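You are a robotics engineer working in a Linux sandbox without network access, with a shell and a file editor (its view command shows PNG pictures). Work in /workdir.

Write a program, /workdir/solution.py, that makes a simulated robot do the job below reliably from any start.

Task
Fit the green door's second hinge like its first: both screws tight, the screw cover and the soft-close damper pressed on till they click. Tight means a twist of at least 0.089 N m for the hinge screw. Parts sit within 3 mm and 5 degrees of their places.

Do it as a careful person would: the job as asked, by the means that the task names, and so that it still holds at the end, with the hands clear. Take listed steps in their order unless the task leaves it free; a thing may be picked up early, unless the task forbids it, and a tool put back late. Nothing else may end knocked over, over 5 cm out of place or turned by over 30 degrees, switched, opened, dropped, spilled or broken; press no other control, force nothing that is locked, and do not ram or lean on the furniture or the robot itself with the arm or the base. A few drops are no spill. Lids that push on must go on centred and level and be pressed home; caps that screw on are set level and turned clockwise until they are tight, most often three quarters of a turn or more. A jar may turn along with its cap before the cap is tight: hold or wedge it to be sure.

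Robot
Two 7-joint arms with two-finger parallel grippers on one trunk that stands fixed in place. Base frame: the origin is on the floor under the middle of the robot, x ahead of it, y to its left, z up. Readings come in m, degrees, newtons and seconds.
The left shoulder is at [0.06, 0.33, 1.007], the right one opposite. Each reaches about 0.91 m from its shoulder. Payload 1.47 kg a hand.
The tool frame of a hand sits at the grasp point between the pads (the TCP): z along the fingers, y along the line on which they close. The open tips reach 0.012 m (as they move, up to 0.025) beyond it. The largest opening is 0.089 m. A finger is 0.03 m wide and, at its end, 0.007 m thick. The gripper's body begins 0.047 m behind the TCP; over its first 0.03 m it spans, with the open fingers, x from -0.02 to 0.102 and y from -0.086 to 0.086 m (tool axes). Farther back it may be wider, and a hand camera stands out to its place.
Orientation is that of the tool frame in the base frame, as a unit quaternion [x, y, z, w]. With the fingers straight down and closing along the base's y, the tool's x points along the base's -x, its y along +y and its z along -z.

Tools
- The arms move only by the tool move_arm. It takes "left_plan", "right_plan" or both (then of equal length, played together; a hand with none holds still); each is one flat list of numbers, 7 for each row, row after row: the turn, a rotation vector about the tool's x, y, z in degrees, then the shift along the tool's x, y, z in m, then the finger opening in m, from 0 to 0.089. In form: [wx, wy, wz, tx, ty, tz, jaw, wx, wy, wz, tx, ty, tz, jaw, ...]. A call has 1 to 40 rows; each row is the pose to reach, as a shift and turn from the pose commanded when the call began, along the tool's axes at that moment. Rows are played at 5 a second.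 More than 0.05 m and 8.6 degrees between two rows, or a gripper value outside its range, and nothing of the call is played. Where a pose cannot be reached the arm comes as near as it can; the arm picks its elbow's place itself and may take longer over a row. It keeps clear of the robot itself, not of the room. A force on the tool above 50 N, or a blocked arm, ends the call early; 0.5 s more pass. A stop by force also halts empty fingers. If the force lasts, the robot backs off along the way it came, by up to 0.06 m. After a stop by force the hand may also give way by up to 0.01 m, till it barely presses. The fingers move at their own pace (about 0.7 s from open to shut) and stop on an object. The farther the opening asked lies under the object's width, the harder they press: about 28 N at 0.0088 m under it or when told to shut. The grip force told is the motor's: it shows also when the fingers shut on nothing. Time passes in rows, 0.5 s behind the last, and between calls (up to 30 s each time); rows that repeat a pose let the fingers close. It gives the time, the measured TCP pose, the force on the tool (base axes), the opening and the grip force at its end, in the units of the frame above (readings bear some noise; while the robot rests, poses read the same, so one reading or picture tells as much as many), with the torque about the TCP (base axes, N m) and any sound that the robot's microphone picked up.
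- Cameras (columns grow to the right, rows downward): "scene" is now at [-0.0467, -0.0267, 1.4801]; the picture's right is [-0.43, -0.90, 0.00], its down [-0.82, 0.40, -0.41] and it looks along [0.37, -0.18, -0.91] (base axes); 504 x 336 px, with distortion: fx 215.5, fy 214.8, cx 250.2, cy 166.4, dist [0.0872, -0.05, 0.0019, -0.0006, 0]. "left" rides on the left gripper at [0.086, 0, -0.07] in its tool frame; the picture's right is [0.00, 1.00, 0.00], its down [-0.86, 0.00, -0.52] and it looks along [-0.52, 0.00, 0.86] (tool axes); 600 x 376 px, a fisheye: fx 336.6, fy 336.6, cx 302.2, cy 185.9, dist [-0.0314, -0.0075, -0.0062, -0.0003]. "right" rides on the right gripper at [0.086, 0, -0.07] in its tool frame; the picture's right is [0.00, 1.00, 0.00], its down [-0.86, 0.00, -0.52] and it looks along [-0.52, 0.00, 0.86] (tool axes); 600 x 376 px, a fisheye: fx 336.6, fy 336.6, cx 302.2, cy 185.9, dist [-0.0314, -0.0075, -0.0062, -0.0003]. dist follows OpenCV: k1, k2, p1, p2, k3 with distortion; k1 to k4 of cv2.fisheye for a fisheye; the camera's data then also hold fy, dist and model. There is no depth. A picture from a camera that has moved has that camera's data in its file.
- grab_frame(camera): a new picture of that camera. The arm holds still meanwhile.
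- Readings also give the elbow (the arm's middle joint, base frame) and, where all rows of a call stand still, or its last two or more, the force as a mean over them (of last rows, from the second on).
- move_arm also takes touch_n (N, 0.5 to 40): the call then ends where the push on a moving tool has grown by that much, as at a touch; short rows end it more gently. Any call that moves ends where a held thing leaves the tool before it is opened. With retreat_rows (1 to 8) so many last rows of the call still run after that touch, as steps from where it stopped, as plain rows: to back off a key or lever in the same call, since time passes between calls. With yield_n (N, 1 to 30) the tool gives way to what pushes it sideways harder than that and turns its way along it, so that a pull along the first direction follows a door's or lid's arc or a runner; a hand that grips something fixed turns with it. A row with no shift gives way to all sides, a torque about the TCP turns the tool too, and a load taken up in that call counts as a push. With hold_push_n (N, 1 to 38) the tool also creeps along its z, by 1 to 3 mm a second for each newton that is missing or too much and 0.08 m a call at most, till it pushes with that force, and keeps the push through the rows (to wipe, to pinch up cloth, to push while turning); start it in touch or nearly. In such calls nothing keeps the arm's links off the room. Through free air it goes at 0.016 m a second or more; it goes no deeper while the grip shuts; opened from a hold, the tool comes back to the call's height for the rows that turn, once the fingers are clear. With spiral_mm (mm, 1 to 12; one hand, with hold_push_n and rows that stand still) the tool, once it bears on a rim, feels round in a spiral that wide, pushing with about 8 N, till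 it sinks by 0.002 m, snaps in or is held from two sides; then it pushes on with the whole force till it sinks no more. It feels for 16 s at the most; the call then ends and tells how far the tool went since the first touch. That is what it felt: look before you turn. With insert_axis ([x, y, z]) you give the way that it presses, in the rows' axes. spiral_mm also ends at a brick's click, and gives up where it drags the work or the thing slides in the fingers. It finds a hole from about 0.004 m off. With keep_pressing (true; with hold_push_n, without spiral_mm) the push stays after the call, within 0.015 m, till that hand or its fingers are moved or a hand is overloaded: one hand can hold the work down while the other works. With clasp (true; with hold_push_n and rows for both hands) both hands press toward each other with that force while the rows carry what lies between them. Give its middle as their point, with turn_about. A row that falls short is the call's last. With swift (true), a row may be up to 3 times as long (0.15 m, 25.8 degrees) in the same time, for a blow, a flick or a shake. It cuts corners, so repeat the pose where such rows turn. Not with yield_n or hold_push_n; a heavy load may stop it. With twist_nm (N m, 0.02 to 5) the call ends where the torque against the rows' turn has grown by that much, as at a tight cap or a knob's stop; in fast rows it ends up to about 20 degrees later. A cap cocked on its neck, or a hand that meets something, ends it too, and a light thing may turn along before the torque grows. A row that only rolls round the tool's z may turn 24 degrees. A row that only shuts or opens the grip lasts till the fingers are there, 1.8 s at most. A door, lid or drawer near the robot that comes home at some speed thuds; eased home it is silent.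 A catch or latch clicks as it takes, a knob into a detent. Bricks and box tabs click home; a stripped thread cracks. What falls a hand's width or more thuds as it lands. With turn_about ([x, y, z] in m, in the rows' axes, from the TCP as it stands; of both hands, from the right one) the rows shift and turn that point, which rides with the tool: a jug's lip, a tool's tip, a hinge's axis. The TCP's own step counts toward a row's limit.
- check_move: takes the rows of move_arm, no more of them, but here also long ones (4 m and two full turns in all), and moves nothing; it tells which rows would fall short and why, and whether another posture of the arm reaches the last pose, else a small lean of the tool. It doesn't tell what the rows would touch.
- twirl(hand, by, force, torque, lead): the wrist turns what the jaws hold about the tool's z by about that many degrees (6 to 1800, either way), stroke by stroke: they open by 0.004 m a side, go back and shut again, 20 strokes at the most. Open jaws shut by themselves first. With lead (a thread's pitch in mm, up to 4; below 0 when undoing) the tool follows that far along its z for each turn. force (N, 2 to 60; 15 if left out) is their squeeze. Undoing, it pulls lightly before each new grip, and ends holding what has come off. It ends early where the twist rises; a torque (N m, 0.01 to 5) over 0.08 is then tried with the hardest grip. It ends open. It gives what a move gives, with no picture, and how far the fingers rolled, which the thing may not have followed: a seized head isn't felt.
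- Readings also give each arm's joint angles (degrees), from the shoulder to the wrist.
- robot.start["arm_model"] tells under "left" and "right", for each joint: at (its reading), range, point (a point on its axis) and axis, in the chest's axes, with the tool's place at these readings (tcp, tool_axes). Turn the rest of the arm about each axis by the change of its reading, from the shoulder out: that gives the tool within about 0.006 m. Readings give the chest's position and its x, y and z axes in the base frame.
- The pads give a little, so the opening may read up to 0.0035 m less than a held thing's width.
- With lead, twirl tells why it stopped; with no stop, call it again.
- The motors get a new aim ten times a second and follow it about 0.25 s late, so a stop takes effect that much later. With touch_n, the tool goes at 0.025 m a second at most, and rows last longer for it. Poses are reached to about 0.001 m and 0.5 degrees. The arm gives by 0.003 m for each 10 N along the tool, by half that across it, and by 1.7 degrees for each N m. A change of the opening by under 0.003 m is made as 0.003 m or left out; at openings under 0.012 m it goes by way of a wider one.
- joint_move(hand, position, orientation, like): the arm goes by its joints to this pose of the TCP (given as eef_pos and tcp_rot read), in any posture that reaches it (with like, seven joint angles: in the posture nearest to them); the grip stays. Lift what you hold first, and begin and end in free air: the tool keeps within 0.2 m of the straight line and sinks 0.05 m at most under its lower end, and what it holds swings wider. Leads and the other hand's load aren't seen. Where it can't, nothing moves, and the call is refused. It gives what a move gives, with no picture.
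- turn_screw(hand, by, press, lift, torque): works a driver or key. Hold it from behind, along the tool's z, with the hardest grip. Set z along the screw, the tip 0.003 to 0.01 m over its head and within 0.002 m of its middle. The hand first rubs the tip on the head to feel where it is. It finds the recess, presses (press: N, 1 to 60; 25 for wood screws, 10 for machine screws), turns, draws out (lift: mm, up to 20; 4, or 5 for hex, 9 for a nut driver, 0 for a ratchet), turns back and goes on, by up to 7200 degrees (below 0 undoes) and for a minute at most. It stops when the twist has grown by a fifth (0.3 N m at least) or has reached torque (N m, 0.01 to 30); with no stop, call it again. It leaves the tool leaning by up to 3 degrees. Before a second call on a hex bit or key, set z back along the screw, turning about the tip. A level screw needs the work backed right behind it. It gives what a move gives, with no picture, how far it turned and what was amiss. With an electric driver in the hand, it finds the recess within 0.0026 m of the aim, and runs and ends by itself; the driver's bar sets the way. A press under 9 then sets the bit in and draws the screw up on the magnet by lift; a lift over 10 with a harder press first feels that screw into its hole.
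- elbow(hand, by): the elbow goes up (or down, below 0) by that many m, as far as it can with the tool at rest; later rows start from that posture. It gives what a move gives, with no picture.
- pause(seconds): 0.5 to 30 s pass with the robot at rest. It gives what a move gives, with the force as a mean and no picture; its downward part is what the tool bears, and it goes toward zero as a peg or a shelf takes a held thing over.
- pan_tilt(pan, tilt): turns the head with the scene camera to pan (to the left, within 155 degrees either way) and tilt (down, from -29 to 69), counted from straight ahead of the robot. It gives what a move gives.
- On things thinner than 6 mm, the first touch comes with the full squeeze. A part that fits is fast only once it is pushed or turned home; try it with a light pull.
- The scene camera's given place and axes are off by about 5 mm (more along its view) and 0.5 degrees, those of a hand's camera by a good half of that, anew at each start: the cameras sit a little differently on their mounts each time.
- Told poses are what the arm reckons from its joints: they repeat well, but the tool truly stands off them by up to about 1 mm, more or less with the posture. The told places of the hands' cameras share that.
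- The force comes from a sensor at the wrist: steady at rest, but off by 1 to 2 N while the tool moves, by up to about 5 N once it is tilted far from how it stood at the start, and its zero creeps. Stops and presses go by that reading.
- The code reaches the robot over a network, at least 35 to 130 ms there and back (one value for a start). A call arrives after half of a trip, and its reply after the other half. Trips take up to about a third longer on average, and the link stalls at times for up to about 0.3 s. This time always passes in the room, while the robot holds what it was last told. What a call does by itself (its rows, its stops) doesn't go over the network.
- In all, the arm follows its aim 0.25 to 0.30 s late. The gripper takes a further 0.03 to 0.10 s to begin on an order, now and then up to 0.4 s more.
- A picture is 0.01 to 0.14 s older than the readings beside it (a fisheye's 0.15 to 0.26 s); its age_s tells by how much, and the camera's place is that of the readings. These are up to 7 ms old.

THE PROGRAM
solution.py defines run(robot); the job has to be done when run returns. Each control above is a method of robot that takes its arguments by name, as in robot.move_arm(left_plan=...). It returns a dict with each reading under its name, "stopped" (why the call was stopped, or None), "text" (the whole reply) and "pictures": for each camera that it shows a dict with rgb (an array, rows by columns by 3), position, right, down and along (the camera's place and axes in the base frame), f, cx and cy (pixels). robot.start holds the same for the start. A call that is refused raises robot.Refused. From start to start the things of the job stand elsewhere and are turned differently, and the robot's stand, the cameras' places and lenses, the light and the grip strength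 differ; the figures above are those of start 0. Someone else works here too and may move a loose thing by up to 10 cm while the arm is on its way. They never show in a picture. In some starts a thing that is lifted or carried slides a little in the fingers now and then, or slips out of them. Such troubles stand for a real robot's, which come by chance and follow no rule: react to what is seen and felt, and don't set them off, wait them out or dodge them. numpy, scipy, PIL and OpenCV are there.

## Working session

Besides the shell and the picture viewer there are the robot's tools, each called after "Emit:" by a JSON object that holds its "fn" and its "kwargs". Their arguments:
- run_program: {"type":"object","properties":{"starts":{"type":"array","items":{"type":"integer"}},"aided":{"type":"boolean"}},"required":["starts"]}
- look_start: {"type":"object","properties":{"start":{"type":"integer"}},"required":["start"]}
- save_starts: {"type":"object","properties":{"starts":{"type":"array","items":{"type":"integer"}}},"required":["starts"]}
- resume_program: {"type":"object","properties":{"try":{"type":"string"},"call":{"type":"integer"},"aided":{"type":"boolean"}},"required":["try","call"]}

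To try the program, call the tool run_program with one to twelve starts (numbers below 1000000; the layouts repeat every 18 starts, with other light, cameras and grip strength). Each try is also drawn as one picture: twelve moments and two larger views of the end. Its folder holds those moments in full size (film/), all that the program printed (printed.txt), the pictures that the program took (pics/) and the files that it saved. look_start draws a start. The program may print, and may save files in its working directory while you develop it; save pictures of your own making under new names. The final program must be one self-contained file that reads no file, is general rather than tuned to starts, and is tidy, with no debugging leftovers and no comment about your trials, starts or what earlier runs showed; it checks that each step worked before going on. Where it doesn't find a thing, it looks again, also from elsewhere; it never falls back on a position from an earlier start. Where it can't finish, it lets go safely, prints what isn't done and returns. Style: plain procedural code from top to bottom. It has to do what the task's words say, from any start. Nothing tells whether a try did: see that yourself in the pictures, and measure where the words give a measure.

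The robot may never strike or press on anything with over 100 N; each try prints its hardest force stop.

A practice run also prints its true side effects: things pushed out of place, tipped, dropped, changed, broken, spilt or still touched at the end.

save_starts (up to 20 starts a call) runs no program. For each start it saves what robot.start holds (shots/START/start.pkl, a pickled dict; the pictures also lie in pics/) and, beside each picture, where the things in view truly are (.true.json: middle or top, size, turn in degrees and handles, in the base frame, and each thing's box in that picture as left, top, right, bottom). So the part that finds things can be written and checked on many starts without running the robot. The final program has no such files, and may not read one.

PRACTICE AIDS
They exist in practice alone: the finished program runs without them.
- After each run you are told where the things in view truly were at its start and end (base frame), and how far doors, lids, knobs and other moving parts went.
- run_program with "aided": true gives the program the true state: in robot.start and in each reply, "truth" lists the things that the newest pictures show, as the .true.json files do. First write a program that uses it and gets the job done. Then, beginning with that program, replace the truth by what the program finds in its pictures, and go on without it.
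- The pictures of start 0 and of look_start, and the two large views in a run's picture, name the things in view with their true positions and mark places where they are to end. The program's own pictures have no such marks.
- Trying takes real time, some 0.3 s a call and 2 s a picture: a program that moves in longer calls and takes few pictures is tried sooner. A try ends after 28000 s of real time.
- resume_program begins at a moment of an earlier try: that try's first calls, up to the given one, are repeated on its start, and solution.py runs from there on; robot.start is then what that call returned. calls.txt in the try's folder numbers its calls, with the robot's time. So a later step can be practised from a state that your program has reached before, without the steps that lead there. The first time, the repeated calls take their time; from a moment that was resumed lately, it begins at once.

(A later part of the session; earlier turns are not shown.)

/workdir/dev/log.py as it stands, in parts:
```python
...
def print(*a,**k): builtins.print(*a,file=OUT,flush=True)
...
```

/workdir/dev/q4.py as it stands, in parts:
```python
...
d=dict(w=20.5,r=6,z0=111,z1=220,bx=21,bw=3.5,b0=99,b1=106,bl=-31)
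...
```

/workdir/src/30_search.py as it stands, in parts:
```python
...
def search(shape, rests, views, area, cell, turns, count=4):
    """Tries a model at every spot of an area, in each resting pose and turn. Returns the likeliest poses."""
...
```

```bash
cd /workdir && python3 dev/st.py 40; cat dev/tr.sh; cat dev/mk.py; cat dev/log.py; cat dev/lib.py
```

```text
4 |0 |1 !the fingers did not get the second screw! |1 !the first screw has slipped in the left hand! |1 !the second screw has slipped in the left hand! |1 |2 pk1(-0.1) |3 pk3(0.2) pull5.7 |4 pk1(0.4) pull5.3 |5 tip3.0 |6 tip3.0 |7 held(driver 0.76 2.5) pk1(1.3) |8 SPIRAL3.8 rest1.4 snap |9 held(damper 0.56 1.6) SPIRAL4.9 rest2.6 snap |10 Done: th ex 8
6 |0 |1 |2 pk1(0.8) |3 pk1(0.7) pull5.5 |4 !the fingers did not get the second screw! |4 pk1(0.8) pull5.5 |5 tip2.7 |6 tip2.5 |7 pk1(-1.0) |8 SPIRAL4.6 rest2.0 snap |9 rest2.3 snap |10 Done: th ex 8
7 |0 |1 |2 pk1(-0.4) |3 pk1(0.1) pull5.5 |4 pk1(0.3) pull5.0 |5 tip3.2 |6 tip3.3 |7 pk1(-0.1) |8 SPIRAL4.5 rest1.7 snap |9 rest1.3 snap |10 Done: th ex 9
8 |0 |1 |2 pk1(0.3) |3 pk1(0.7) pull5.6 |4 pk1(0.2) pull5.8 |5 tip2.2 |6 tip1.9 |7 pk1(-1.3) |8 rest1.4 snap |9 rest1.7 snap |10 final(hinge 0.38) Done: th ex 8
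9 |0 |1 |2 pk1(3.8) |3 !the first screw has slipped in the left hand! |3 !the first screw has slipped in the left hand! |3 !the first screw has slipped in the left hand! |3 !the first screw has slipped in the right hand! |3 THUD !the first screw has slipped in the left hand! |3 pk1(0.5) pull5.7 |4 !the fingers did not get the second screw! |4 !the fingers did not get the second screw! |4 !the fingers did not get the second screw! |4 !the fingers did not get the second screw! |4 !the fingers did not get the second screw! |4 !the fingers did not get the second screw! |4 !the fingers did not get the second screw! |4 !the fingers did not get the second screw! Not done ex 9
11 |0 |1 |2 held(hinge 0.57 8.8) pk1(0.8) |3 THUD !the first screw has slipped in the left hand! |3 !the first screw has slipped in the left hand! |3 THUD !the first screw has slipped in the left hand! |3 !the fingers did not get the first screw! |3 !there is no room to take the first screw! |3 !there is no room to take the first screw! |3 !there is no room to take the first screw! |3 !the fingers did not get the first screw! Not done ex 9
12 |0 |1 |2 pk1(1.5) |3 held(first 0.37 0.1) pk3(0.2) pull2.9 |4 !the second screw has slipped in the left hand! |4 THUD !the second screw has slipped in the left hand! |4 !the fingers did not get the second screw! |4 !the fingers did not get the second screw! |4 !the fingers did not get the second screw! |4 !the fingers did not get the second screw! |4 !the fingers did not get the second screw! |4 !the fingers did not get the second screw! Not done ex 9
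13 |0 |1 |2 pk1(-0.4) |3 pk1(0.1) pull5.0 |4 offered(0.38 0.38) pk1(0.6) pull5.2 |5 tip2.5 |6 tip2.8 |7 pk1(-0.4) |8 rest1.4 snap |9 rest1.1 snap |10 Done: th ex 8
14 |0 |1 |2 pk4(0.6) |3 pk1(0.3) pull2.8 |4 pk1(1.3) pull5.7 |5 tip2.9 |6 tip3.0 |7 pk1(-0.2) |8 rest1.5 snap |9 rest2.3 snap |10 Done: th ex 8
15 |0 |1 |2 pk2(-1.0) |3 pk2(0.7) pull5.5 |4 !the fingers did not get the second screw! |4 pk1(0.2) pull5.2 |5 tip2.7 |6 tip2.6 |7 pk1(0.2) |8 rest2.1 snap |9 rest2.0 snap |10 Done: th ex 9
16 |0 |1 |2 pk1(0.9) |3 !the fingers did not get the first screw! |3 held(first 0.76 2.5) pk1(0.6) pull5.1 |4 pk1(0.1) pull5.7 |5 tip2.4 |6 tip2.4 |7 pk1(0.2) |8 SPIRAL5.0 rest2.5 snap |9 SPIRAL5.8 snap rest1.9 |10 Done: th ex 8
17 |0 |1 |2 pk1(0.3) |3 pk1(0.2) pull5.7 |4 pk1(0.1) pull5.4 |5 tip2.2 |6 tip2.3 |7 pk1(-1.4) |8 rest1.8 snap |9 rest1.5 snap |10 Done: th ex 8
#!/bin/bash
# tr.sh RUN START [from to]: trace; without range only the non-move lines
f=/workdir/runs/$(printf %03d $1)_start$2/trace.txt
if [ -z "$3" ]; then awk '/^#/{n=$1; if ($0~/limit|left the tool|blocked|short/) print; next} {print n, $0}' $f | grep -v "fingers rolled\|stops so far" | sed -E 's/ +/ /g' | cut -c1-150
else awk -v a=$3 -v b=$4 '/^#/{n=substr($1,2)+0} n>=a&&n<=b' $f | grep -v "stops so far" | sed -E "s/ +/ /g; s/stopped in row [0-9]+ \((left|right) hand\): //; s/\{'touch_n': ([0-9.]+)\}/tn\1/; s/\{'hold_push_n': ([0-9.]+)\}/push\1/" | cut -c1-170; fi
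"""mk.py [RUN CALL] [last=N] [step=K] [start=S] [ex=file]: dev build"""
import sys,glob,pickle,base64,py_compile
a=[x for x in sys.argv[1:] if '=' not in x]; o=dict(x.split('=') for x in sys.argv[1:] if '=' in x)
s=''.join(open(f).read() for f in sorted(glob.glob('/workdir/src/*.py')))+open('/workdir/dev/log.py').read()
if a:
    f=glob.glob('/workdir/runs/%03d_start%s/states.pkl'%(int(a[0]),o.get('start','*')))[0]; st=pickle.load(open(f,'rb'))[int(a[1])]
    if 'step' in o: st['step']=int(o['step'])
    s+='RESUME=%r\n'%base64.b64encode(pickle.dumps((int(a[1]),st))).decode(); print(f,'step',st.get('step'))
if 'last' in o: s+='LAST=%s\n'%o['last']
if 'ex' in o: s+=open('/workdir/dev/'+o['ex']).read()
open('/workdir/solution.py','w').write(s); py_compile.compile('/workdir/solution.py',doraise=True)

# ---- dev logging
import pickle, time, copy, base64, traceback
LOG=[]; STATES={}; RESUME=None; AFTER=None; LAST=None
np.set_printoptions(precision=4,suppress=True,linewidth=200)
OUT=open('trace.txt','w')
import builtins
def print(*a,**k): builtins.print(*a,file=OUT,flush=True)
def say(*a): builtins.print(*a); print(*a)
def show(p): return np.r_[p[:3,3]*1000,Rotation.from_matrix(p[:3,:3]).as_euler('ZYX',degrees=True)].round(2)
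def snap(): return copy.deepcopy({k:v for k,v in STATE.items() if k!='reading'})
class Logged:
    def __init__(s,robot,verbose=1): s.r=robot; s.start=robot.start; s.Refused=robot.Refused; s.n=0; s.verbose=verbose; s.truth=robot.start.get('truth'); s.tag=''
    def __getattr__(s,name):
        f=getattr(s.r,name)
        def g(**k):
            STATES.setdefault(s.n,snap())
            r=f(**k); s.n+=1
            if r.get('truth'): s.truth=r['truth']
            if name=='grab_frame':
                h=k['camera']
                LOG.append(dict(pic=r['pictures'][h],hand=h,tool=tool_pose(h) if h!='scene' else None,jaw=opening(h) if h!='scene' else 0,truth=r.get('truth'),call=s.n,tag=s.tag,
                   tools={x:tool_pose(x) for x in SHOULDER},jaws={x:opening(x) for x in SHOULDER},state=snap()))
                if s.verbose: print('#%d pic %d %s %s'%(s.n,len(LOG)-1,h,s.tag))
            elif s.verbose:
                hs=[h for h in SHOULDER if h+'_plan' in k or k.get('hand')==h] or ['right']
                o={a:b for a,b in k.items() if not a.endswith('_plan') and a not in('orientation','like','position','hand')}
                if name=='check_move': print('#%d check'%s.n,r['text']); return r
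                for h in hs:
                    p=frame(r[h+'_eef_pos'],Rotation.from_quat(r[h+'_tcp_rot']).as_matrix())
                    print('#%d t%.0f %s%s %s p%s f%.0f tilt%.1f F%s T%s jaw%.1f g%.0f q%s e%s %s'%(s.n,r['t'],'' if name=='move_arm' else name+' ',h[0],o or '',(p[:3,3]*1000).round(1),facing_of(p),tilt_of(p),np.round(r[h+'_force'],1),np.round(r[h+'_wrist_torque'],2),r[h+'_gripper_width']*1000,r[h+'_grip_force'],np.round(r[h+'_joint angles']).astype(int),np.round(np.array(r[h+'_elbow'])*100).astype(int),(r['stopped'] or '').replace('the force on the tool changed by as much','TOUCH')[:120 if 'by as much' not in (r['stopped'] or '') else 36]))
                extra={a:b for a,b in r.items() if not a.startswith(('left_','right_','chest','head')) and a not in('t','text','pictures','truth','stopped') and 'joints allow' not in a and 'hardest press' not in a and not a.startswith('stop')}
                if extra: print('    ',extra)
            return r
        return g
def dump(): pickle.dump(LOG,open('log.pkl','wb')); pickle.dump(STATES,open('states.pkl','wb'))
def T(robot,name):
    return [(np.round(np.array(t['centre'])*1000,1).tolist(),t.get('tilt'),t.get('yaw')) for t in robot.truth or [] if t['name']==name]
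def true_hinge(t): return shift(*t['centre'])@turn('z',t['yaw'])@turn('x',t['tilt'])@shift(0,.0267,-.0045)@turn('z',90)
_run=run
def _marked(k,title,step):
    def g(robot):
        STATE['step']=k; STATES[robot.n]=snap(); print('== step %d %s at call %d'%(k,title,robot.n)); return step(robot)
    return title,g
def run(robot):
    robot=Logged(robot); STEPS[:]=[_marked(k,*s) for k,s in enumerate(STEPS)][:LAST]
    try:
        if RESUME:
            robot.n,st=pickle.loads(base64.b64decode(RESUME)); STATE.update({'heard':'','fitted':set(),'tight':set()}); STATE.update(st); had='aim' in STATE; STATE.setdefault('aim',{}); note(robot.start,*(() if had else HANDS))
            if AFTER: AFTER(robot)
            else: work(robot,STEPS[st['step']:])
        else: _run(robot)
        STATE['step']=STATE.get('step',0)+1
    except Exception: print(traceback.format_exc()); say(traceback.format_exc()[-200:])
    finally: STATES[robot.n]=snap(); say('== end at call',robot.n,'t',STATE['reading']['t']); dump()
import glob,pickle,sys
exec(''.join(open(f).read() for f in sorted(glob.glob('/workdir/src/*.py'))))
from scipy.optimize import least_squares
import geo
from geo import sheet
np.set_printoptions(precision=4,suppress=True,linewidth=200)
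STATE.update(mount={'left':NOMINAL_MOUNT,'right':NOMINAL_MOUNT},things={},held={},bench=.74,**{'false screws':[]})
def old_mount(x): return frame(geo.MOUNT_P+x[:3],geo.MOUNT_R@Rotation.from_rotvec(x[3:6]).as_matrix())
def old_views(run,x,name):
    L=pickle.load(open(f'/workdir/runs/{run}/log.pkl','rb')); STATE['mount'][name]=old_mount(x)
    return [make_view(l['cam'],name,frame(l['p'],l['R']),l['jaw']) for l in L]
def overlay(shape,pose,view,size=360,pad=12,title='',gamma=.7):
    e=visible_edges(shape,pose,view); uv=project(view,apply(pose,e[:,:3] if len(e)>3 else shape['edges'][:,:3]))
    c=(uv.min(0)+uv.max(0))/2; w=min(600,(uv.max(0)-uv.min(0)).max()+2*pad); k=size/w
    M=np.array([[k,0,size/2-c[0]*k],[0,k,size/2-c[1]*k]]); t=cv2.warpAffine((255*(view['rgb'][:,:,::-1]/255.)**gamma).astype(np.uint8),M,(size,size),flags=cv2.INTER_CUBIC)
    if len(e)>3:
        for u,v in uv@M[:,:2].T+M[:,2]: cv2.circle(t,(int(u*16),int(v*16)),14,(0,0,255),-1,cv2.LINE_AA,4)
    cv2.putText(t,title,(2,12),0,.42,(0,255,255),1); return t
def fit_dims(make,d0,groups,iters=(5,3,2,2,1.5,1.5),sig=1.5,free=(5,5,5,5,5,5)):
    """groups: list of [views,pose]; d0: dict of dims"""
    keys=list(d0); d=np.array([d0[k] for k in keys],float); D0=d.copy(); n=len(d)
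    for reach in iters:
        sh=make(**dict(zip(keys,d))); J=[];G=[];W=[]
        for gi,(views,pose) in enumerate(groups):
            for v in views:
                eye=apply(inv(pose),lens_pose(v)[:3,3])
                def alle(s):
                    parts=[s['edges']]
                    for a,b,r in s['rods']:
                        a,b=np.array(a,float),np.array(b,float); q=unit(np.cross(b-a,eye/MM-(a+b)/2))*r
                        parts+=[line(a+sd*q,b+sd*q,spacing=1.0) for sd in(1,-1)]
                    return np.vstack(parts)
                A=alle(sh); e=visible_edges(sh,pose,v)
                if len(e)<4: continue
                idx=np.array([np.argmin(np.abs(A[:,:6]-r[:6]).sum(1)) for r in e])
                il=inv(lens_pose(v))@pose; px,al,nr=edge_normals(v,il,e); g,c=nearest_edges(v,px,al,nr,reach)
                j=np.zeros((len(e),n+6*len(groups)))
                for k in range(n):
                    for h in(1e-4,-1e-4):
                        dd=d.copy(); dd[k]+=h; B=alle(make(**dict(zip(keys,dd))))
                        if len(B)==len(A): j[:,k]=((to_pixels(v,apply(il,B[idx,:3]))-px)*nr).sum(1)/h; break
                for k in range(6): j[:,n+6*gi+k]=((to_pixels(v,apply(il@SMALL_STEPS[k],e[:,:3]))-px)*nr).sum(1)/1e-5
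                J.append(j);G.append(g);W.append(c*e[:,6])
        J=np.vstack(J);G=np.concatenate(G);W=np.concatenate(W); s=np.zeros(J.shape[1])
        pr=np.r_[np.full(n,sig**-2.),np.tile((np.maximum(free,1e-4)*np.repeat([MM,np.pi/180],3))**-2,len(groups))]
        for _ in range(6):
            t=W/(1+((G-J@s)/(.35*reach))**2)**1.5; s=np.linalg.solve(J.T@(J*t[:,None])+np.diag(pr),J.T@(t*G)-np.r_[(d-D0)*sig**-2,np.zeros(6*len(groups))])
        d+=s[:n]
        for gi,g in enumerate(groups): g[1]=g[1]@nudge(s[n+6*gi:n+6*gi+6])
    print({k:round(float(x),2) for k,x in zip(keys,d)},'med',np.median(np.abs(G-J@s)[W>.3]))
    return make(**dict(zip(keys,d)))
def show(p): return np.r_[p[:3,3]*1000,Rotation.from_matrix(p[:3,:3]).as_euler('ZYX',degrees=True)].round(2)
survey_=survey
def survey(s): return load(6 if s<9 else 7,s)
def load(run,start='*'):
    f=glob.glob(f'/workdir/runs/{int(run):03d}_start{start}/log.pkl')[0]
    L=pickle.load(open(f,'rb')); V=[]
    for l in L:
        v=make_view(l['pic'],l['hand'],l['tool'],l['jaw']); v.update({k:l[k] for k in l if k not in('pic',)}); V.append(v)
    return V
def thumb(v,sc=.6,title=''):
    t=cv2.resize(v['rgb'][:,:,::-1],None,fx=sc,fy=sc,interpolation=cv2.INTER_AREA if sc<1 else cv2.INTER_CUBIC); cv2.putText(t,title,(2,12),0,.42,(0,255,255),1); return t


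def edge_normals(view, in_lens, edges):
    pixels = to_pixels(view, apply(in_lens, edges[:, :3]))
    along = unit(to_pixels(view, apply(in_lens, edges[:, :3] + 0.0005 * edges[:, 3:6])) - pixels)
    return pixels, along, np.c_[-along[:, 1], along[:, 0]]
SMALL_STEPS = [nudge(1e-5 * np.eye(6)[k]) for k in range(6)]
def cal(s):
    m,D=pickle.load(open('/workdir/dev/cal.pkl','rb'))[s]; STATE['mount']=dict(m); return survey(s),D
def truths(V):
    out={}
    for v in V:
        for t in v['truth'] or []:
            L=out.setdefault(t['name'],[])
            if not any(np.linalg.norm(np.subtract(t['centre'],u['centre']))<.003 for u in L): L.append(t)
    return out
def crop(v,p,half,size=250,title='',gamma=.7):
    u,w=project(v,np.array(p,float)); k=size/(2*half); M=np.array([[k,0,size/2-u*k],[0,k,size/2-w*k]])
    t=cv2.warpAffine((255*(v['rgb'][:,:,::-1]/255.)**gamma).astype(np.uint8),M,(size,size),flags=cv2.INTER_CUBIC); cv2.putText(t,title,(2,12),0,.42,(0,255,255),1); return t

def behind_fingers(view, points, g=0.0008):
    return hidden_by(grown(finger_boxes(view["jaw"]),g), apply(inv(view["tool"]), points), STATE["mount"][view["hand"]][:3, 3])
def world(s):
    STATE['things']=dict(pickle.load(open('/workdir/dev/world.pkl','rb'))[s]); STATE['bench']=STATE['things']['door'][2,3]-.022; return STATE['things']
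```

```bash
cd /workdir && for s in 15 16; do grep -n -i "50 N\|force" runs/040_start$s/trace.txt | grep -v "push on\|touch" | head; done; ls runs | tail -30
```

```text
133:#104 t219 twirl r {'by': 540, 'lead': 1.8, 'force': 15} p[ 474.6 -127.8  795.4] f-80 tilt0.5 F[ 0.2  0.2 -0.1] T[-0.03  0.03  0.02] jaw14.8 g0 q[ 51  16 -25 130  12  37  97] e[ 16 -24 128] 
196:#157 t315 l  p[386.7 -18.7 768.1] f-122 tilt0.5 F[0.4 0.  4.3] T[0.   0.06 0.01] jaw0.0 g22 q[ 54  21  -7 127   5  32 -79] e[ 16  21 126] stopped in row 1 (left hand): the force on the tool passed its limit at 50 N (the readings are from after the stop); the
262:#209 t438 twirl r {'by': 540, 'lead': 1.8, 'force': 15} p[474.4 -82.9 793.5] f-80 tilt0.5 F[ 0.5 -0.2  0.2] T[0.03 0.02 0.01] jaw14.8 g0 q[ 35  18  -4 125   3  37 109] e[ 18 -25 127] 
92:#72 t139 l  p[337.4  31.6 768.3] f-11 tilt0.1 F[-0.2  0.   2.4] T[ 0.03 -0.01 -0.01] jaw0.0 g22 q[ 43  11   4 142  -2  27  37] e[ 14  26 128] stopped in row 2 (left hand): the force on the tool passed its limit at 50 N (the readings are from after the stop); the
162:#126 t274 twirl r {'by': 540, 'lead': 1.8, 'force': 15} p[424.2 -78.2 792. ] f-80 tilt0.6 F[ 0.   0.1 -0.7] T[-0.01  0.    0.  ] jaw14.8 g0 q[ 43  12  -8 135   2  33 114] e[ 15 -26 128] 
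232:#181 t407 twirl r {'by': 540, 'lead': 1.8, 'force': 15} p[424.1 -32.2 792.2] f-80 tilt0.2 F[-0.2 -0.2 -0.6] T[ 0.03 -0.05  0.  ] jaw14.8 g0 q[ 66  18 -27 128  14  36 109] e[ 14 -21 127] 
035_start0
036_start0
036_start1
036_start2
037_start0
038_start0
038_start1
038_start10
038_start11
038_start2
038_start3
038_start4
038_start5
038_start6
038_start7
038_start8
038_start9
039_start9
040_start11
040_start12
040_start13
040_start14
040_start15
040_start16
040_start17
040_start4
040_start6
040_start7
040_start8
040_start9
```

```bash
cd /workdir && dev/tr.sh 40 15 147 166 | cut -c1-200; echo; dev/tr.sh 40 16 62 76
```

```text
#147 t298 l p[372.2 -40.4 765.5] f60 tilt0.0 F[0.6 0.5 0.2] T[-0.06 0.09 0.01] jaw20.9 g0 q[ 62 22 -12 125 8 33 104] e[ 14 20 126] 
#148 t299 l p[372. -40.5 800.5] f60 tilt0.2 F[0.2 0.2 0. ] T[-0.03 0.04 0. ] jaw20.9 g0 q[ 62 18 -13 125 6 38 105] e[ 13 21 127] 
#149 t302 l p[ 371.4 -40.8 1049.1] f60 tilt0.0 F[ 0.6 -0.5 -0.2] T[0.08 0.09 0. ] jaw20.9 g0 q[ 62 1 -12 102 0 77 110] e[ 10 29 130] 
#150 t306 joint_move l p[ 385.4 -17.6 1050.2] f-120 tilt0.2 F[ 0.2 -0.1 0.2] T[0.01 0.03 0. ] jaw20.9 g0 q[ 55 -1 -8 104 0 76 -73] e[ 9 29 130] 
#151 t308 l p[385.4 -17.5 840.4] f-120 tilt0.2 F[ 0.1 0.2 -0.4] T[-0.03 0.01 0.01] jaw14.0 g0 q[ 53 11 -6 126 2 43 -74] e[ 13 25 128] 
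#152 pic 29 left 
second screw seen 0.66 [374.97 -35.68 744.27 58.67 12.52 -0.27]
#153 t310 l p[386.2 -17.3 794.9] f-121 tilt0.4 F[0. 0.1 0.2] T[-0.01 0.01 0. ] jaw14.0 g0 q[ 52 17 -5 127 2 36 -76] e[ 15 23 127] 
#154 pic 30 left 
second screw seen 0.64 [375.07 -35.76 744.28 57.56 12.54 -0.51]
#155 t312 l p[386. -17.2 785.5] f-122 tilt0.4 F[0.1 0.1 0.1] T[-0.01 0.03 0.01] jaw14.0 g0 q[ 52 18 -5 127 3 34 -77] e[ 15 22 127] 
#156 t314 l tn2.5 p[386.2 -18.1 765.6] f-122 tilt0.4 F[0.2 0.2 0.7] T[-0.01 0.03 0.01] jaw14.0 g0 q[ 54 21 -7 127 5 32 -79] e[ 16 21 126] TOUCH 
#157 t315 l p[386.7 -18.7 768.1] f-122 tilt0.5 F[0.4 0. 4.3] T[0. 0.06 0.01] jaw0.0 g22 q[ 54 21 -7 127 5 32 -79] e[ 16 21 126] the force on the tool passed its limit at 
#158 t316 l p[386.6 -18.6 768.3] f-122 tilt0.4 F[0.6 0.2 0.3] T[-0.03 0.09 0. ] jaw14.0 g0 q[ 54 21 -7 127 5 32 -79] e[ 16 21 126] 
start the second screw: the fingers did not get the second screw
#159 t318 pause r {'seconds': 1.0} p[ 379.7 -560.1 1050.4] f-35 tilt0.3 F[ 0.5 0.1 -0.6] T[-0.01 0.06 0.01] jaw88.7 g0 q[ 3 -20 -33 120 -11 77 9] e[ 0 -36 130] 
#160 t320 l p[ 386. -17.6 1048.4] f-122 tilt0.5 F[ 0.1 0.1 -0.3] T[-0.02 0.03 0.01] jaw14.0 g0 q[ 52 -1 -5 105 0 76 -75] e[ 9 30 130] 
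#161 t322 joint_move l p[ 379.5 560.1 1049.6] f35 tilt0.1 F[ 0.6 -0.1 0.6] T[0.01 0.1 0.01] jaw14.0 g0 q[ 5 -21 -34 120 -12 78 10] e[ 0 36 130] 
#162 t326 joint_move r p[ 354.5 -235. 1050.3] f155 tilt0.2 F[ 0.6 -0.1 -0.2] T[0.02 0.09 0. ] jaw88.7 g0 q[ 22 -34 -3 134 -2 80 -135] e[ -5 -38 128] 
#163 t328 r p[ 354.8 -236.3 919.7] f155 tilt0.1 F[ 0.5 -0.2 -0.1] T[0.03 0.07 0.01] jaw88.7 g0 q[ 22 -29 -5 152 -3 57 -135] e[ -3 -37 129] 
#164 pic 31 right 
#165 t330 r p[ 354.4 -236.2 1050.1] f155 tilt0.1 F[ 0.5 0.2 -0.4] T[-0.03 0.08 0. ] jaw88.7 g0 q[ 23 -34 -4 134 -2 80 -135] e[ -5 -38 128] 
#166 t332 joint_move r p[ 354.7 -4.7 1050.2] f-180 tilt0.1 F[ 0.9 0.1 -0.4] T[-0.01 0.13 0. ] jaw88.7 g0 q[ 57 -8 -8 112 -1 76 -131] e[ 7 -32 130] 

#62 pic 15 right 
fixed hinge 0.61 [-0.11 -0.02 0.54 -0.57 -1.32 0.02]
== step 3 start the first screw at call 62
#63 t124 r p[ 371.2 -54.8 1049.7] f-0 tilt8.8 F[ 0.3 0. -0.3] T[ 0.01 0.04 -0.01] jaw28.3 g0 q[ 35 -18 8 123 -4 68 45] e[ 2 -35 130] 
#64 t126 joint_move r p[ 381.2 -559.1 1049.7] f-35 tilt0.1 F[ 0. -0.2 -0.1] T[0.02 0. 0. ] jaw28.3 g0 q[ 5 -20 -34 120 -12 78 10] e[ 0 -36 130] 
#65 t129 joint_move l p[ 338.7 32.6 1050.1] f-13 tilt0.1 F[ 0. -0.2 -0.4] T[0.02 0. 0. ] jaw88.7 g0 q[ 45 -14 2 118 0 76 34] e[ 4 34 130] 
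#66 t132 l p[338.4 33. 840.8] f-13 tilt0.3 F[-0.1 -0.1 -0.4] T[ 0.02 -0.01 0. ] jaw14.1 g0 q[ 43 0 4 140 0 40 34] e[ 10 29 130] 
#67 pic 16 left 
first screw seen 0.6 [357.91 28.66 744.45 168.45 12.5 0.1 ]
#68 t134 l p[336.8 33.3 795.6] f-11 tilt0.0 F[ 0.2 0. -0.3] T[0. 0.03 0. ] jaw14.1 g0 q[ 43 6 4 142 -1 32 36] e[ 12 27 129] 
#69 pic 17 left 
first screw seen 0.56 [357.62 28.42 744.35 168.66 12.53 0.14]
#70 t136 l p[336.1 33.3 785.1] f-11 tilt0.1 F[ 0.2 -0.4 -0.2] T[0.04 0.03 0. ] jaw14.1 g0 q[ 43 8 4 142 -1 30 37] e[ 12 26 129] 
#71 t138 l tn2.5 p[336.9 32.7 765.4] f-11 tilt0.0 F[0.4 0. 0. ] T[0.02 0.05 0. ] jaw14.1 g0 q[ 43 11 4 142 -2 26 37] e[ 14 25 128] TOUCH 
#72 t139 l p[337.4 31.6 768.3] f-11 tilt0.1 F[-0.2 0. 2.4] T[ 0.03 -0.01 -0.01] jaw0.0 g22 q[ 43 11 4 142 -2 27 37] e[ 14 26 128] the force on the tool passed its limit a
#73 t140 l p[337.5 31.7 767.2] f-11 tilt0.1 F[ 0.2 -0.5 -0.3] T[0.07 0.03 0.01] jaw14.1 g0 q[ 43 11 4 142 -2 27 37] e[ 14 25 128] 
start the first screw: the fingers did not get the first screw
#74 t141 pause r {'seconds': 1.0} p[ 380.7 -559. 1049.7] f-35 tilt0.1 F[ 0.1 -0.2 0. ] T[ 0.04 0.02 -0.01] jaw28.3 g0 q[ 5 -20 -34 120 -12 78 10] e[ 0 -36 130] 
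#75 t144 l p[ 337.3 33. 1050.3] f-11 tilt0.1 F[ 0.6 -0.6 -0.5] T[0.09 0.08 0.01] jaw14.1 g0 q[ 41 -14 5 118 1 76 35] e[ 4 34 130] 
#76 t146 joint_move l p[ 382. 558. 1050.2] f35 tilt0.1 F[ 0. -0.4 -0.3] T[0.06 0.01 0. ] jaw14.1 g0 q[ 4 -20 -33 120 -11 78 10] e[ 0 36 130] 
```

```bash
cd /workdir && cat > dev/pin.py <<'EOF'
import re,glob,sys
for run in sys.argv[1:]:
  for f in sorted(glob.glob('/workdir/runs/%03d_start*/trace.txt'%int(run)),key=lambda x:int(re.search(r'start(\d+)',x).group(1))):
    L=open(f).read().split('\n'); s=re.search(r'start(\d+)',f).group(1)
    for i,l in enumerate(L):
        if "'touch_n': 2.5" in l and ' l ' in l and 'jaw14' in l or ("'touch_n': 2.5" in l and 'jaw13.9' in l):
            j=i+1
            while not L[j].startswith('#'): j+=1
            if 'touch_n' in L[j]: continue
            def g(l):
                p=re.search(r'p\[([^\]]*)\]',l); F=re.search(r'F\[([^\]]*)\]',l)
                return float(p.group(1).split()[2]),float(F.group(1).split()[2]),float(re.search(r'jaw([\d.]+)',l).group(1)),float(re.search(r' f(-?\d+)',l).group(1)),float(re.search(r'tilt([\d.]+)',l).group(1))
            a,b=g(l),g(L[j]); out=[]
            for m in L[j+1:j+22]:
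                if m.startswith('#') and ' l ' in m[:22] and 'pic' not in m and len(out)<6: out.append('%.1f'%g(m)[2]+('J' if 'joint' in m else ''))
                elif m.startswith('held'): out.append(re.sub(r' +',' ',m[m.index('screw')+6:])); break
                elif 'slipped' in m or 'did not' in m: out.append('!!'+m.split(':')[1][-22:]); break
            print(run,s,l.split()[0],'f%d tl%.1f'%a[3:],'z%.1f F%.1f'%a[:2],'T' if 'TOUCH' in l else '-','-> z%.1f F%.1f j%.1f'%b[:3],'|',' '.join(out))
EOF
python3 dev/pin.py 38 40
```

```text
Traceback (most recent call last):
  File "/workdir/dev/pin.py", line 16, in <module>
    elif m.startswith('held'): out.append(re.sub(r' +',' ',m[m.index('screw')+6:])); break
                                                             ~~~~~~~^^^^^^^^^
ValueError: substring not found
```

```bash
cd /workdir && sed -i "s/out.append(re.sub(r' +',' ',m\[m.index('screw')+6:\]))/out.append(re.sub(r' +',' ',m[m.find('screw')+6:]))/" dev/pin.py && python3 dev/pin.py 38 40 | grep -v "^.* damper\|j1[5-9]\|j[2-9][0-9]\." | cut -c1-150
```

```text
38 0 #39 f-60 tl0.2 z765.0 F0.5 T -> z764.9 F0.2 j3.6 | 3.6 3.6 3.6 15.7 16.0 16.0 hinge 0.63 [ 0.64 0.16 0.2 0.11 0.03 -0.03]
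38 0 #108 f-165 tl0.7 z765.1 F0.7 T -> z765.1 F0.3 j4.0 | 4.0 4.0 0.62 [ 0.5 -0.13 0.46 -0. 0.01 -0. ]
38 1 #109 f-71 tl0.1 z765.0 F0.0 T -> z765.1 F0.4 j4.1 | 4.1 4.1 0.5 [-0.48 0.08 -0.69 0.01 -0.01 0. ]
38 2 #114 f71 tl0.1 z765.4 F0.6 T -> z765.4 F-0.1 j4.0 | 4.0 4.0 0.59 [ 0.24 0.12 0.29 -0.01 -0. -0. ]
38 3 #109 f-10 tl0.2 z765.2 F0.3 T -> z765.5 F0.6 j3.5 | 0.0 !!ipped in the left hand
38 3 #131 f-4 tl0.9 z765.6 F0.4 T -> z765.9 F0.3 j4.1 | 4.1 3.5 0.57 [ 0.23 -0. 0.08 -0.01 0. -0. ]
38 5 #151 f71 tl0.3 z764.8 F0.7 T -> z764.8 F0.2 j4.1 | 4.1 4.1 0.71 [-0.23 0.16 3.4 -0. 0.28 0. ]
38 6 #109 f-71 tl0.5 z764.2 F0.6 T -> z765.7 F3.1 j2.7 | 0.0 !!ipped in the left hand
38 7 #113 f81 tl0.8 z765.6 F0.6 T -> z765.6 F-0.2 j4.0 | 4.0 4.0 4.0 0.62 [ 0.52 0.11 0.48 -0. 0.01 0. ]
38 8 #97 f23 tl0.2 z765.3 F0.8 T -> z765.3 F0.0 j4.0 | 4.0 4.0 0.55 [-0.35 0.12 -0.21 -0.01 -0.02 -0. ]
38 10 #125 f-61 tl0.1 z765.6 F1.8 T -> z765.7 F0.3 j3.9 | 3.9 3.9 0.59 [-0.44 -0.05 -0.32 -0. -0.01 -0. ]
40 4 #50 f-121 tl0.1 z765.1 F1.0 T -> z768.1 F5.2 j0.0 | 13.9 !!t get the second screw
40 4 #204 f-82 tl0.4 z765.4 F0.6 T -> z765.3 F-0.3 j4.0 | 4.0 4.0 4.0 0.59 [-0.17 0.05 -0.24 -0.01 -0. -0. ]
40 6 #122 f3 tl0.4 z766.3 F0.5 T -> z766.2 F-0.1 j4.2 | 4.2 4.2 4.2 0.45 [ 0.17 -0.13 0.17 -0. -0.01 0. ]
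40 6 #163 f-62 tl0.6 z766.5 F0.3 T -> z769.3 F4.9 j0.0 | 14.1 !!t get the second screw
40 7 #107 f41 tl1.2 z765.3 F0.4 T -> z765.3 F-0.1 j4.0 | 4.0 4.0 4.0 0.65 [ 0.39 0.08 0.41 -0.01 0. -0. ]
40 8 #134 f-29 tl1.3 z765.7 F0.6 T -> z765.6 F0.0 j4.0 | 4.0 4.0 3.5 0.72 [-0.38 0.12 -0.38 -0.01 -0. -0. ]
40 9 #109 f-119 tl0.3 z765.6 F0.7 T -> z765.5 F0.0 j3.9 | 3.9 0.0 !!ipped in the left hand
40 9 #256 f-33 tl0.7 z765.6 F0.4 T -> z765.5 F0.0 j3.9 | 3.9 3.9 3.9 0.68 [ 0.22 -0.13 0.53 -0. 0.07 -0. ]
40 9 #296 f-122 tl0.1 z765.3 F0.3 T -> z765.3 F-0.1 j0.0 | 14.0 !!t get the second screw
40 9 #377 f-119 tl0.3 z765.4 F0.4 T -> z765.4 F0.0 j0.0 | 14.0 !!t get the second screw
40 9 #404 f-133 tl0.2 z765.4 F0.7 T -> z765.3 F0.2 j0.0 | 14.0 !!t get the second screw
40 9 #458 f-127 tl1.4 z765.7 F0.6 T -> z765.6 F0.0 j0.0 | 14.0 !!t get the second screw
40 11 #143 f30 tl1.3 z765.8 F1.0 T -> z766.1 F0.9 j4.1 | 4.1 4.1 0.0 !!ipped in the left hand
40 12 #144 f-74 tl0.4 z766.6 F0.4 T -> z766.8 F0.6 j4.1 | 0.0 !!ipped in the left hand
40 12 #264 f130 tl0.5 z765.5 F0.3 T -> z765.5 F-0.6 j0.0 | !!t get the second screw
40 13 #111 f-144 tl0.2 z765.6 F0.1 T -> z765.6 F-0.5 j4.0 | 4.0 4.0 4.0 0.69 [ 0.6 -0.28 0.64 0. 0.07 -0. ]
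40 14 #135 f2 tl0.4 z765.9 F0.2 T -> z765.9 F-0.2 j4.0 | 4.0 4.0 3.6 0.61 [-0.45 -0.07 -0.31 0.01 0.03 0. ]
40 15 #74 f92 tl0.7 z765.6 F1.2 T -> z765.6 F0.3 j4.0 | 4.0 3.6 3.6 0.42 [ 0.19 0.51 0.3 -0. 0.03 0. ]
40 15 #156 f-122 tl0.4 z765.6 F0.7 T -> z768.1 F4.3 j0.0 | 14.0 !!t get the second screw
40 16 #71 f-11 tl0.0 z765.4 F0.0 T -> z768.3 F2.4 j0.0 | 14.1 !!ot get the first screw
40 16 #155 f31 tl1.2 z765.3 F0.2 T -> z765.3 F0.0 j4.0 | 4.0 4.0 4.0 0.55 [ 0.48 -0.17 0.58 -0. -0.01 0. ]
40 17 #134 f-123 tl0.6 z765.4 F0.7 T -> z765.4 F-0.4 j4.0 | 4.0 4.0 4.0 0.67 [-0.05 -0.06 -0.02 0. -0.02 -0. ]
```

```bash
cd /workdir && cat > dev/slip.py <<'EOF'
import re,glob,sys
for run in sys.argv[1:]:
  for f in sorted(glob.glob('/workdir/runs/%03d_start*/trace.txt'%int(run)),key=lambda x:int(re.search(r'start(\d+)',x).group(1))):
    L=open(f).read().split('\n'); s=re.search(r'start(\d+)',f).group(1)
    for i,l in enumerate(L):
        if 'slipped' in l:
            j=i
            while "'touch_n'" not in L[j]: j-=1
            print('--',run,s,l[-45:])
            for m in L[j:i]:
                m=re.sub(r' +',' ',m); m=re.sub(r' T\[.*?\]','',m); m=re.sub(r' q\[.*?\] e\[.*?\]','',m); m=re.sub(r"\{'touch_n': (.*?)\}",r'tn\1',m); m=re.sub(r'stopped in row (\d+) \(\w+ hand\)',r'row\1',m)
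                print('  ',m[:130])
            k=[m for m in L[i:i+60] if m.startswith('found') and 'screw' in m][:2]
            print('   ',' | '.join(re.sub(r' +',' ',m[6:12]+m[m.index('0.7')+0:])[:5]+re.sub(r' +',' ',m[m.index('['):])[:32] for m in k if '[' in m and '0.7' in m))
EOF
python3 dev/slip.py 40
```

```text
-- 40 4  the first screw has slipped in the left hand
   #79 t169 l tn2.5 p[367.4 -24.2 765.8] f-117 tilt2.0 F[0.1 0.2 0.8] jaw12.9 g0 row7: TOUCH 
   #80 t170 l p[367.5 -24.2 765.7] f-117 tilt2.0 F[0.4 0. 0.3] jaw4.0 g24 
   #81 t171 l p[367.2 -23.9 777.3] f-117 tilt2.0 F[ 0.4 -0.1 0. ] jaw4.0 g24 
   #82 t174 l p[320.4 16.2 781.4] f-48 tilt0.9 F[ 0.2 -0.1 0. ] jaw0.0 g22 row10: the held thing left the tool; the commanded pose is
    first[342.32 -6.91 743.89 108.52 12.5 | secon[315.03 -26.54 743.61 -1.1 12.51
-- 40 4 the second screw has slipped in the left hand
   #109 t230 l tn2.5 p[335.3 -26.8 765.4] f179 tilt0.4 F[ 0.2 -0.1 0.2] jaw12.5 g0 row7: TOUCH 
   #110 t231 l p[335.4 -26.8 765.3] f179 tilt0.4 F[ 0.2 -0.2 0.1] jaw4.0 g24 
   #111 t232 l p[335.1 -26.5 776.8] f179 tilt0.4 F[ 0.4 -0.2 0.1] jaw4.0 g25 
   #112 t237 l p[255. 3. 781.8] f-60 tilt0.1 F[ 0.2 -0.4 0.4] jaw0.0 g22 row19: the held thing left the tool; the commanded pose is n
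    first[342.47 -7.19 744.02 108.31 12.5 | secon[267.48 -7.08 743.63 96.69 12.51
-- 40 9  the first screw has slipped in the left hand
   #109 t205 l tn2.5 p[310.9 -44.9 765.6] f-119 tilt0.3 F[-0.8 -0.4 0.7] jaw14.4 g0 row7: TOUCH 
   #110 t206 l p[310.9 -44.9 765.5] f-119 tilt0.3 F[-0.5 -0.6 0. ] jaw3.9 g26 
   #111 t208 l p[310.9 -44.7 776.9] f-119 tilt0.3 F[-0.2 -0.6 0.1] jaw3.9 g26 
   #112 t210 l p[385.3 -24.7 870.3] f-95 tilt0.3 F[-0.4 -0.8 -0.1] jaw0.0 g20 row9: the held thing left the tool; the commanded pose 
    first[398.33 -16.61 744.45 41.95 12.5 | secon[ 406.2 -181.68 744.36 143.57 12
-- 40 9  the first screw has slipped in the left hand
   #137 t261 l tn2.5 p[413.8 -3.1 765.6] f-137 tilt1.7 F[-0.6 -0.6 0.9] jaw13.7 g0 row7: TOUCH 
   #138 t262 l p[413.7 -3. 765.6] f-137 tilt1.7 F[-0.4 -0.9 0.3] jaw3.9 g26 
   #139 t264 l p[413.7 -2.9 777.5] f-137 tilt1.7 F[-0.3 -0.9 0.1] jaw3.9 g26 
   #140 t265 l p[408.6 -6. 870.4] f-130 tilt1.4 F[-0.4 -0.6 0.2] jaw0.0 g22 row5: the held thing left the tool; the commanded pose is
    first[400.42 -8.27 744.48 58.47 12.54 | secon[ 406.2 -181.34 744.27 143.77 12
-- 40 9  the first screw has slipped in the left hand
   #165 t314 l tn2.5 p[411.1 9.5 765.5] f-120 tilt0.1 F[-0.1 -0.7 0.2] jaw13.7 g0 row7: TOUCH 
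   #166 t316 l p[411.1 9.5 765.4] f-120 tilt0.1 F[-0.2 -0.6 0.2] jaw3.9 g25 
   #167 t317 l p[411.1 9.6 777.8] f-120 tilt0.1 F[-0.3 -0.7 -0.1] jaw3.9 g25 
   #168 t318 l p[406.3 5. 869.7] f-117 tilt0.3 F[-0.8 -0.5 -0.2] jaw0.0 g23 row4: the held thing left the tool; the commanded pose is
    first[403.61 1.1 744.33 32.92 12.51 - | secon[ 406.13 -181.18 744.32 145.02 1
-- 40 9 the first screw has slipped in the right hand
   #196 t378 r tn2.5 p[392.6 -3.5 765.9] f30 tilt1.2 F[-0.1 -0.2 0. ] jaw18.3 g0 row7: TOUCH
   #197 t379 r p[392.6 -3.4 765.9] f30 tilt1.2 F[ 0.1 -0.2 -0.2] jaw9.4 g28 
   #198 t380 r p[392.5 -3.6 777.4] f30 tilt1.2 F[ 0.1 -0.2 -0.2] jaw9.4 g28 
   #199 t384 r p[375. -32.3 781.9] f90 tilt0.2 F[0.3 0. 0.1] jaw0.0 g21 row10: the held thing left the tool; the commanded pose is no
    first[370.88 2.29 744.53 152.64 12.47 | secon[ 405.72 -181.18 744.43 145.2 12
-- 40 9  the first screw has slipped in the left hand
   #226 t439 l tn2.5 p[352.4 11.5 765.5] f-26 tilt0.7 F[ 0.1 -0.5 0.1] jaw13.7 g0 row7: TOUCH 
   #227 t440 l p[352.4 11.5 765.5] f-26 tilt0.7 F[-0.1 -0.4 0. ] jaw3.9 g26 
   #228 t441 l p[352.5 11.5 777.5] f-26 tilt0.7 F[ 0. -0.6 -0.1] jaw3.9 g26 
   #229 t443 l p[362.2 0.8 870.5] f-47 tilt0.5 F[-0.1 -0.5 -0.2] jaw0.0 g23 row6: the held thing left the tool; the commanded pose is
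    {'heard': 'thud'}
    first[ 406.36 -181.56 744.41 144.86 1 | secon[373.8 4.54 744.28 57.52 12.48 -
-- 40 11  the first screw has slipped in the left hand
   #84 t160 l tn2.5 p[ 280.3 -281.8 765.7] f4 tilt1.0 F[-0.2 -0.6 0.8] jaw13.7 g0 row7: TOUCH 
   #85 t161 l p[ 280.2 -281.7 766. ] f4 tilt1.0 F[-0.1 -0.3 1. ] jaw3.7 g26 
   #86 t162 l p[ 280.4 -281.8 777.7] f4 tilt1.0 F[ 0.1 -0.3 0.5] jaw3.7 g26 
   #87 t164 l p[ 303.4 -150. 869.7] f-38 tilt0.5 F[-0.2 -0.1 0. ] jaw0.0 g23 row9: the held thing left the tool; the commanded pose i
    {'heard': 'thud'}
    first[ 282.28 -224.65 744.09 -139.33  | secon[ 298.81 -261.93 744.21 -65.82 1
-- 40 11  the first screw has slipped in the left hand
   #114 t219 l tn2.5 p[ 265. -237.7 765.3] f36 tilt0.2 F[ 0.1 -0.3 0.6] jaw13.3 g0 row7: TOUCH 
   #115 t220 l p[ 265. -237.7 765.3] f36 tilt0.2 F[ 0.2 -0.5 0.2] jaw4.1 g26 
   #116 t221 l p[ 264.6 -238.6 777.5] f36 tilt0.2 F[ 0.4 -0.2 0.4] jaw0.0 g21 row2: the held thing left the tool; the commanded pose 
    first[ 276.76 -230.69 744.14 -149.17  | secon[ 299.65 -262.78 744.06 -56.65 1
-- 40 11  the first screw has slipped in the left hand
   #143 t274 l tn2.5 p[ 257.5 -241.4 765.8] f30 tilt1.3 F[0.1 0.1 1. ] jaw14.4 g0 row7: TOUCH 
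   #144 t275 l p[ 257.5 -241.4 766.1] f30 tilt1.4 F[ 0.4 -0.1 0.9] jaw4.1 g26 
   #145 t276 l p[ 257.4 -240.9 777.5] f30 tilt1.3 F[ 0.2 -0.1 0. ] jaw4.1 g25 
   #146 t281 l p[335.2 24.5 870. ] f-95 tilt0.3 F[ 0.2 -0.3 0.1] jaw4.1 g26 
   #147 t283 l p[334.1 24.8 870.2] f-95 tilt58.6 F[ 1.5 -2.6 1.9] jaw0.0 g20 row8: the held thing left the tool; the commanded pose i
    {'heard': 'thud'}
    first[ 299.84 -263.69 744.13 -66.99 1 | secon[381.21 -56.73 744.52 113.18 12.
-- 40 12 the second screw has slipped in the left hand
   #144 t281 l tn2.5 p[ 364. -186.7 766.6] f-74 tilt0.4 F[-0.2 0.2 0.4] jaw13.9 g0 row3: TOUCH 
   #145 t283 l p[ 364. -186.8 766.8] f-74 tilt0.4 F[ 0. -0.2 0.6] jaw4.1 g26 
   #146 t284 l p[ 364. -186.9 778.5] f-74 tilt0.4 F[0.1 0. 0.1] jaw0.0 g23 row2: the held thing left the tool; the commanded pose is 
    secon[ 367.65 -202.97 744.35 96.69 12
-- 40 12 the second screw has slipped in the left hand
   #173 t334 l tn2.5 p[ 362.7 -182.1 766.5] f-79 tilt1.4 F[-0.2 0.2 0.7] jaw13.6 g0 row7: TOUCH 
   #174 t335 l p[ 362.7 -182.1 766.4] f-79 tilt1.4 F[ 0. -0.1 0.2] jaw4.1 g26 
   #175 t336 l p[ 362.4 -182.1 778.3] f-79 tilt1.4 F[-0.1 0. 0. ] jaw4.1 g26 
   #176 t338 l p[341.2 -63.5 870.2] f-91 tilt0.4 F[-0.1 0.1 -0.1] jaw0.0 g23 row7: the held thing left the tool; the commanded pose i
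    {'heard': 'thud'}
    secon[ 357.28 -179.77 744.26 -48.67 1 | secon[ 357.33 -179.66 744.34 -46.46 1
```

```bash
cd /workdir && ls runs/040_start9 runs/040_start9/film | head -40; tail -5 runs/040_start9/printed.txt; python3 dev/slip.py 38 36 | cut -c1-120
```

```text
runs/040_start9:
calls.txt
film
film.png
log.pkl
pics
printed.txt
solution.py
states.pkl
trace.txt

runs/040_start9/film:
00_0s.png
01_35s.png
02_58s.png
03_113s.png
04_162s.png
05_234s.png
06_292s.png
07_408s.png
08_576s.png
09_755s.png
10_840s.png
11_953s.png
start the second screw: the fingers did not get the second screw
start the second screw: the fingers did not get the second screw
start the second screw: the fingers did not get the second screw
Not done: start the second screw; tighten the first screw; tighten the second screw; put the driver back; press the cover on; press the damper on; look the hinge over
== end at call 489 t 952.5
-- 38 3 the second screw has slipped in the left hand
   #109 t258 l tn2.5 p[ 255.5 -185.9 765.2] f-10 tilt0.2 F[0. 0.9 0.3] jaw14.0 g0 row7: TOUCH 
   #110 t260 l p[ 255.4 -186. 765.5] f-10 tilt0.3 F[-0.2 0.4 0.6] jaw3.5 g25 
   #111 t260 l p[ 256.4 -185.5 777.4] f-10 tilt0.3 F[-0.1 0.2 -0.2] jaw0.0 g23 row2: the held thing left the tool; the c
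    secon[ 279.21 -191.04 743.95 174.63 1
-- 38 4  the first screw has slipped in the left hand
   #82 t165 l tn2.5 p[290.4 43.3 765.3] f2 tilt0.3 F[0.3 0.2 1.1] jaw13.5 g0 row7: TOUCH 
   #83 t166 l p[290.4 43.3 765.3] f2 tilt0.3 F[0.2 0.1 0.3] jaw4.0 g24 
   #84 t167 l p[290.2 43.3 778. ] f2 tilt0.3 F[0.4 0.2 0.1] jaw4.0 g24 
   #85 t171 l p[315.2 36. 869.7] f-52 tilt40.5 F[0.6 0.6 0. ] jaw0.0 g22 row16: the held thing left the tool; the comman
    {'heard': 'thud'}
    first[365.33 -27.6 744.14 -58.89 12.4 | secon[281.4 -15.59 743.97 122.09 12.5
-- 38 5  the first screw has slipped in the left hand
   #91 t201 l tn2.5 p[276.5 303.7 765.5] f72 tilt2.9 F[0.1 1.3 1.5] jaw13.6 g0 row7: TOUCH 
   #92 t203 l p[276.5 303.7 765.6] f72 tilt2.9 F[-0.1 0.5 0.1] jaw4.1 g23 
   #93 t204 l p[276.3 303.8 777.7] f72 tilt2.9 F[ 0.2 0.2 -0.1] jaw4.1 g23 
   #94 t206 l p[286.9 257.3 870. ] f43 tilt13.1 F[ 0. 0.4 -0.2] jaw0.0 g21 row9: the held thing left the tool; the comma
    {'heard': 'thud'}
    first[ 322.98 315.83 744.7 -119.67 12 | secon[ 319.92 -10.92 744.92 -108.27 1
-- 38 6 the second screw has slipped in the left hand
   #109 t258 l tn2.5 p[ 241.7 -159.2 764.2] f-71 tilt0.5 F[-0.2 -0.4 0.6] jaw14.1 g0 row7: TOUCH 
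   #110 t259 l p[ 242.1 -159.2 765.7] f-71 tilt0.5 F[-0.1 0.2 3.1] jaw2.7 g25 
   #111 t260 l p[ 241.4 -159.3 776.3] f-71 tilt0.5 F[-0.2 -0.6 -0.1] jaw0.0 g22 row2: the held thing left the tool; the 
    secon[ 254.5 -177.12 743.64 129.72 12 | secon[ 244.62 -184.68 743.77 99.43 12
```

```bash
cd /workdir && grep -H "^held\|slid" runs/0{36,38,40}_start*/trace.txt | sed -E 's/ +/ /g; s/runs\/0//; s/_start/ /; s/\/trace.txt:/ /' | python3 -c "
import sys,re,numpy as np
for l in sys.stdin:
    if 'held' in l:
        v=np.array(re.search(r'\[(.*)\]',l).group(1).split(),float)
        if np.linalg.norm(v[:3])>1.6 or np.abs(v[3:]).max()>2: print(l.strip())
"
```

```text
36 0 held cover 0.73 [-6.19 0.01 1.66 0.08 5.97 0.08]
36 0 held cover 0.73 [0.13 0. 1.53 0.04 3.47 0.02]
36 0 held cover 0.76 [-4.83 0. 2.95 -0.05 7.3 -0.03]
36 0 held cover 0.74 [-0.45 0. 0.36 0.08 2.71 0.04]
36 0 held cover 0.74 [-6.31 -0.04 2.06 0.18 6.74 0.12]
36 0 held cover 0.71 [0.2 0. 1.64 0.26 4.06 0.19]
36 0 held cover 0.73 [-4.4 0.01 3.34 -0.09 10.75 -0.07]
36 0 held cover 0.78 [-4.43 -0. 3.16 0.05 6.57 0.04]
36 0 held cover 0.76 [-0.54 0. 0.32 0.04 2.79 0.02]
36 1 held hinge 0.37 [ 3.18 0.14 2.08 -1.05 0.17 -0.44]
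36 1 held first screw 0.53 [ 5.12 0.27 -4.9 -0.01 -8.03 0. ]
36 1 held first screw 0.53 [ 2.01 0.13 -2.19 -0.01 -8.25 0. ]
36 1 held first screw 0.52 [ 2.13 0.17 -2.06 -0. -8.09 0. ]
36 1 held second screw 0.53 [ 1.97 -0.06 -2.21 0.01 -8.08 -0. ]
36 2 held second screw 0.55 [ 5.88 -0.42 4.74 -0.07 7.75 -0.01]
38 1 held hinge 0.58 [ 1.27 0.61 1.25 -0.19 0.55 -0.22]
38 5 held second screw 0.71 [-0.23 0.16 3.4 -0. 0.28 0. ]
38 5 held cover 0.56 [ 0.49 -0. -2.24 -0.09 -0.6 -0.09]
40 11 held hinge 0.57 [-3.79 -0.02 -8.79 -0.16 10.78 -0.12]
40 16 held first screw 0.76 [-2.47 -0.01 -0.75 0.07 -1.06 -0. ]
40 4 held driver 0.76 [ 0.62 0.19 -2.49 0.03 -0.12 0.03]
40 4 held damper 0.56 [ 1.16 0. -1.57 -0.02 0.1 0.01]
```

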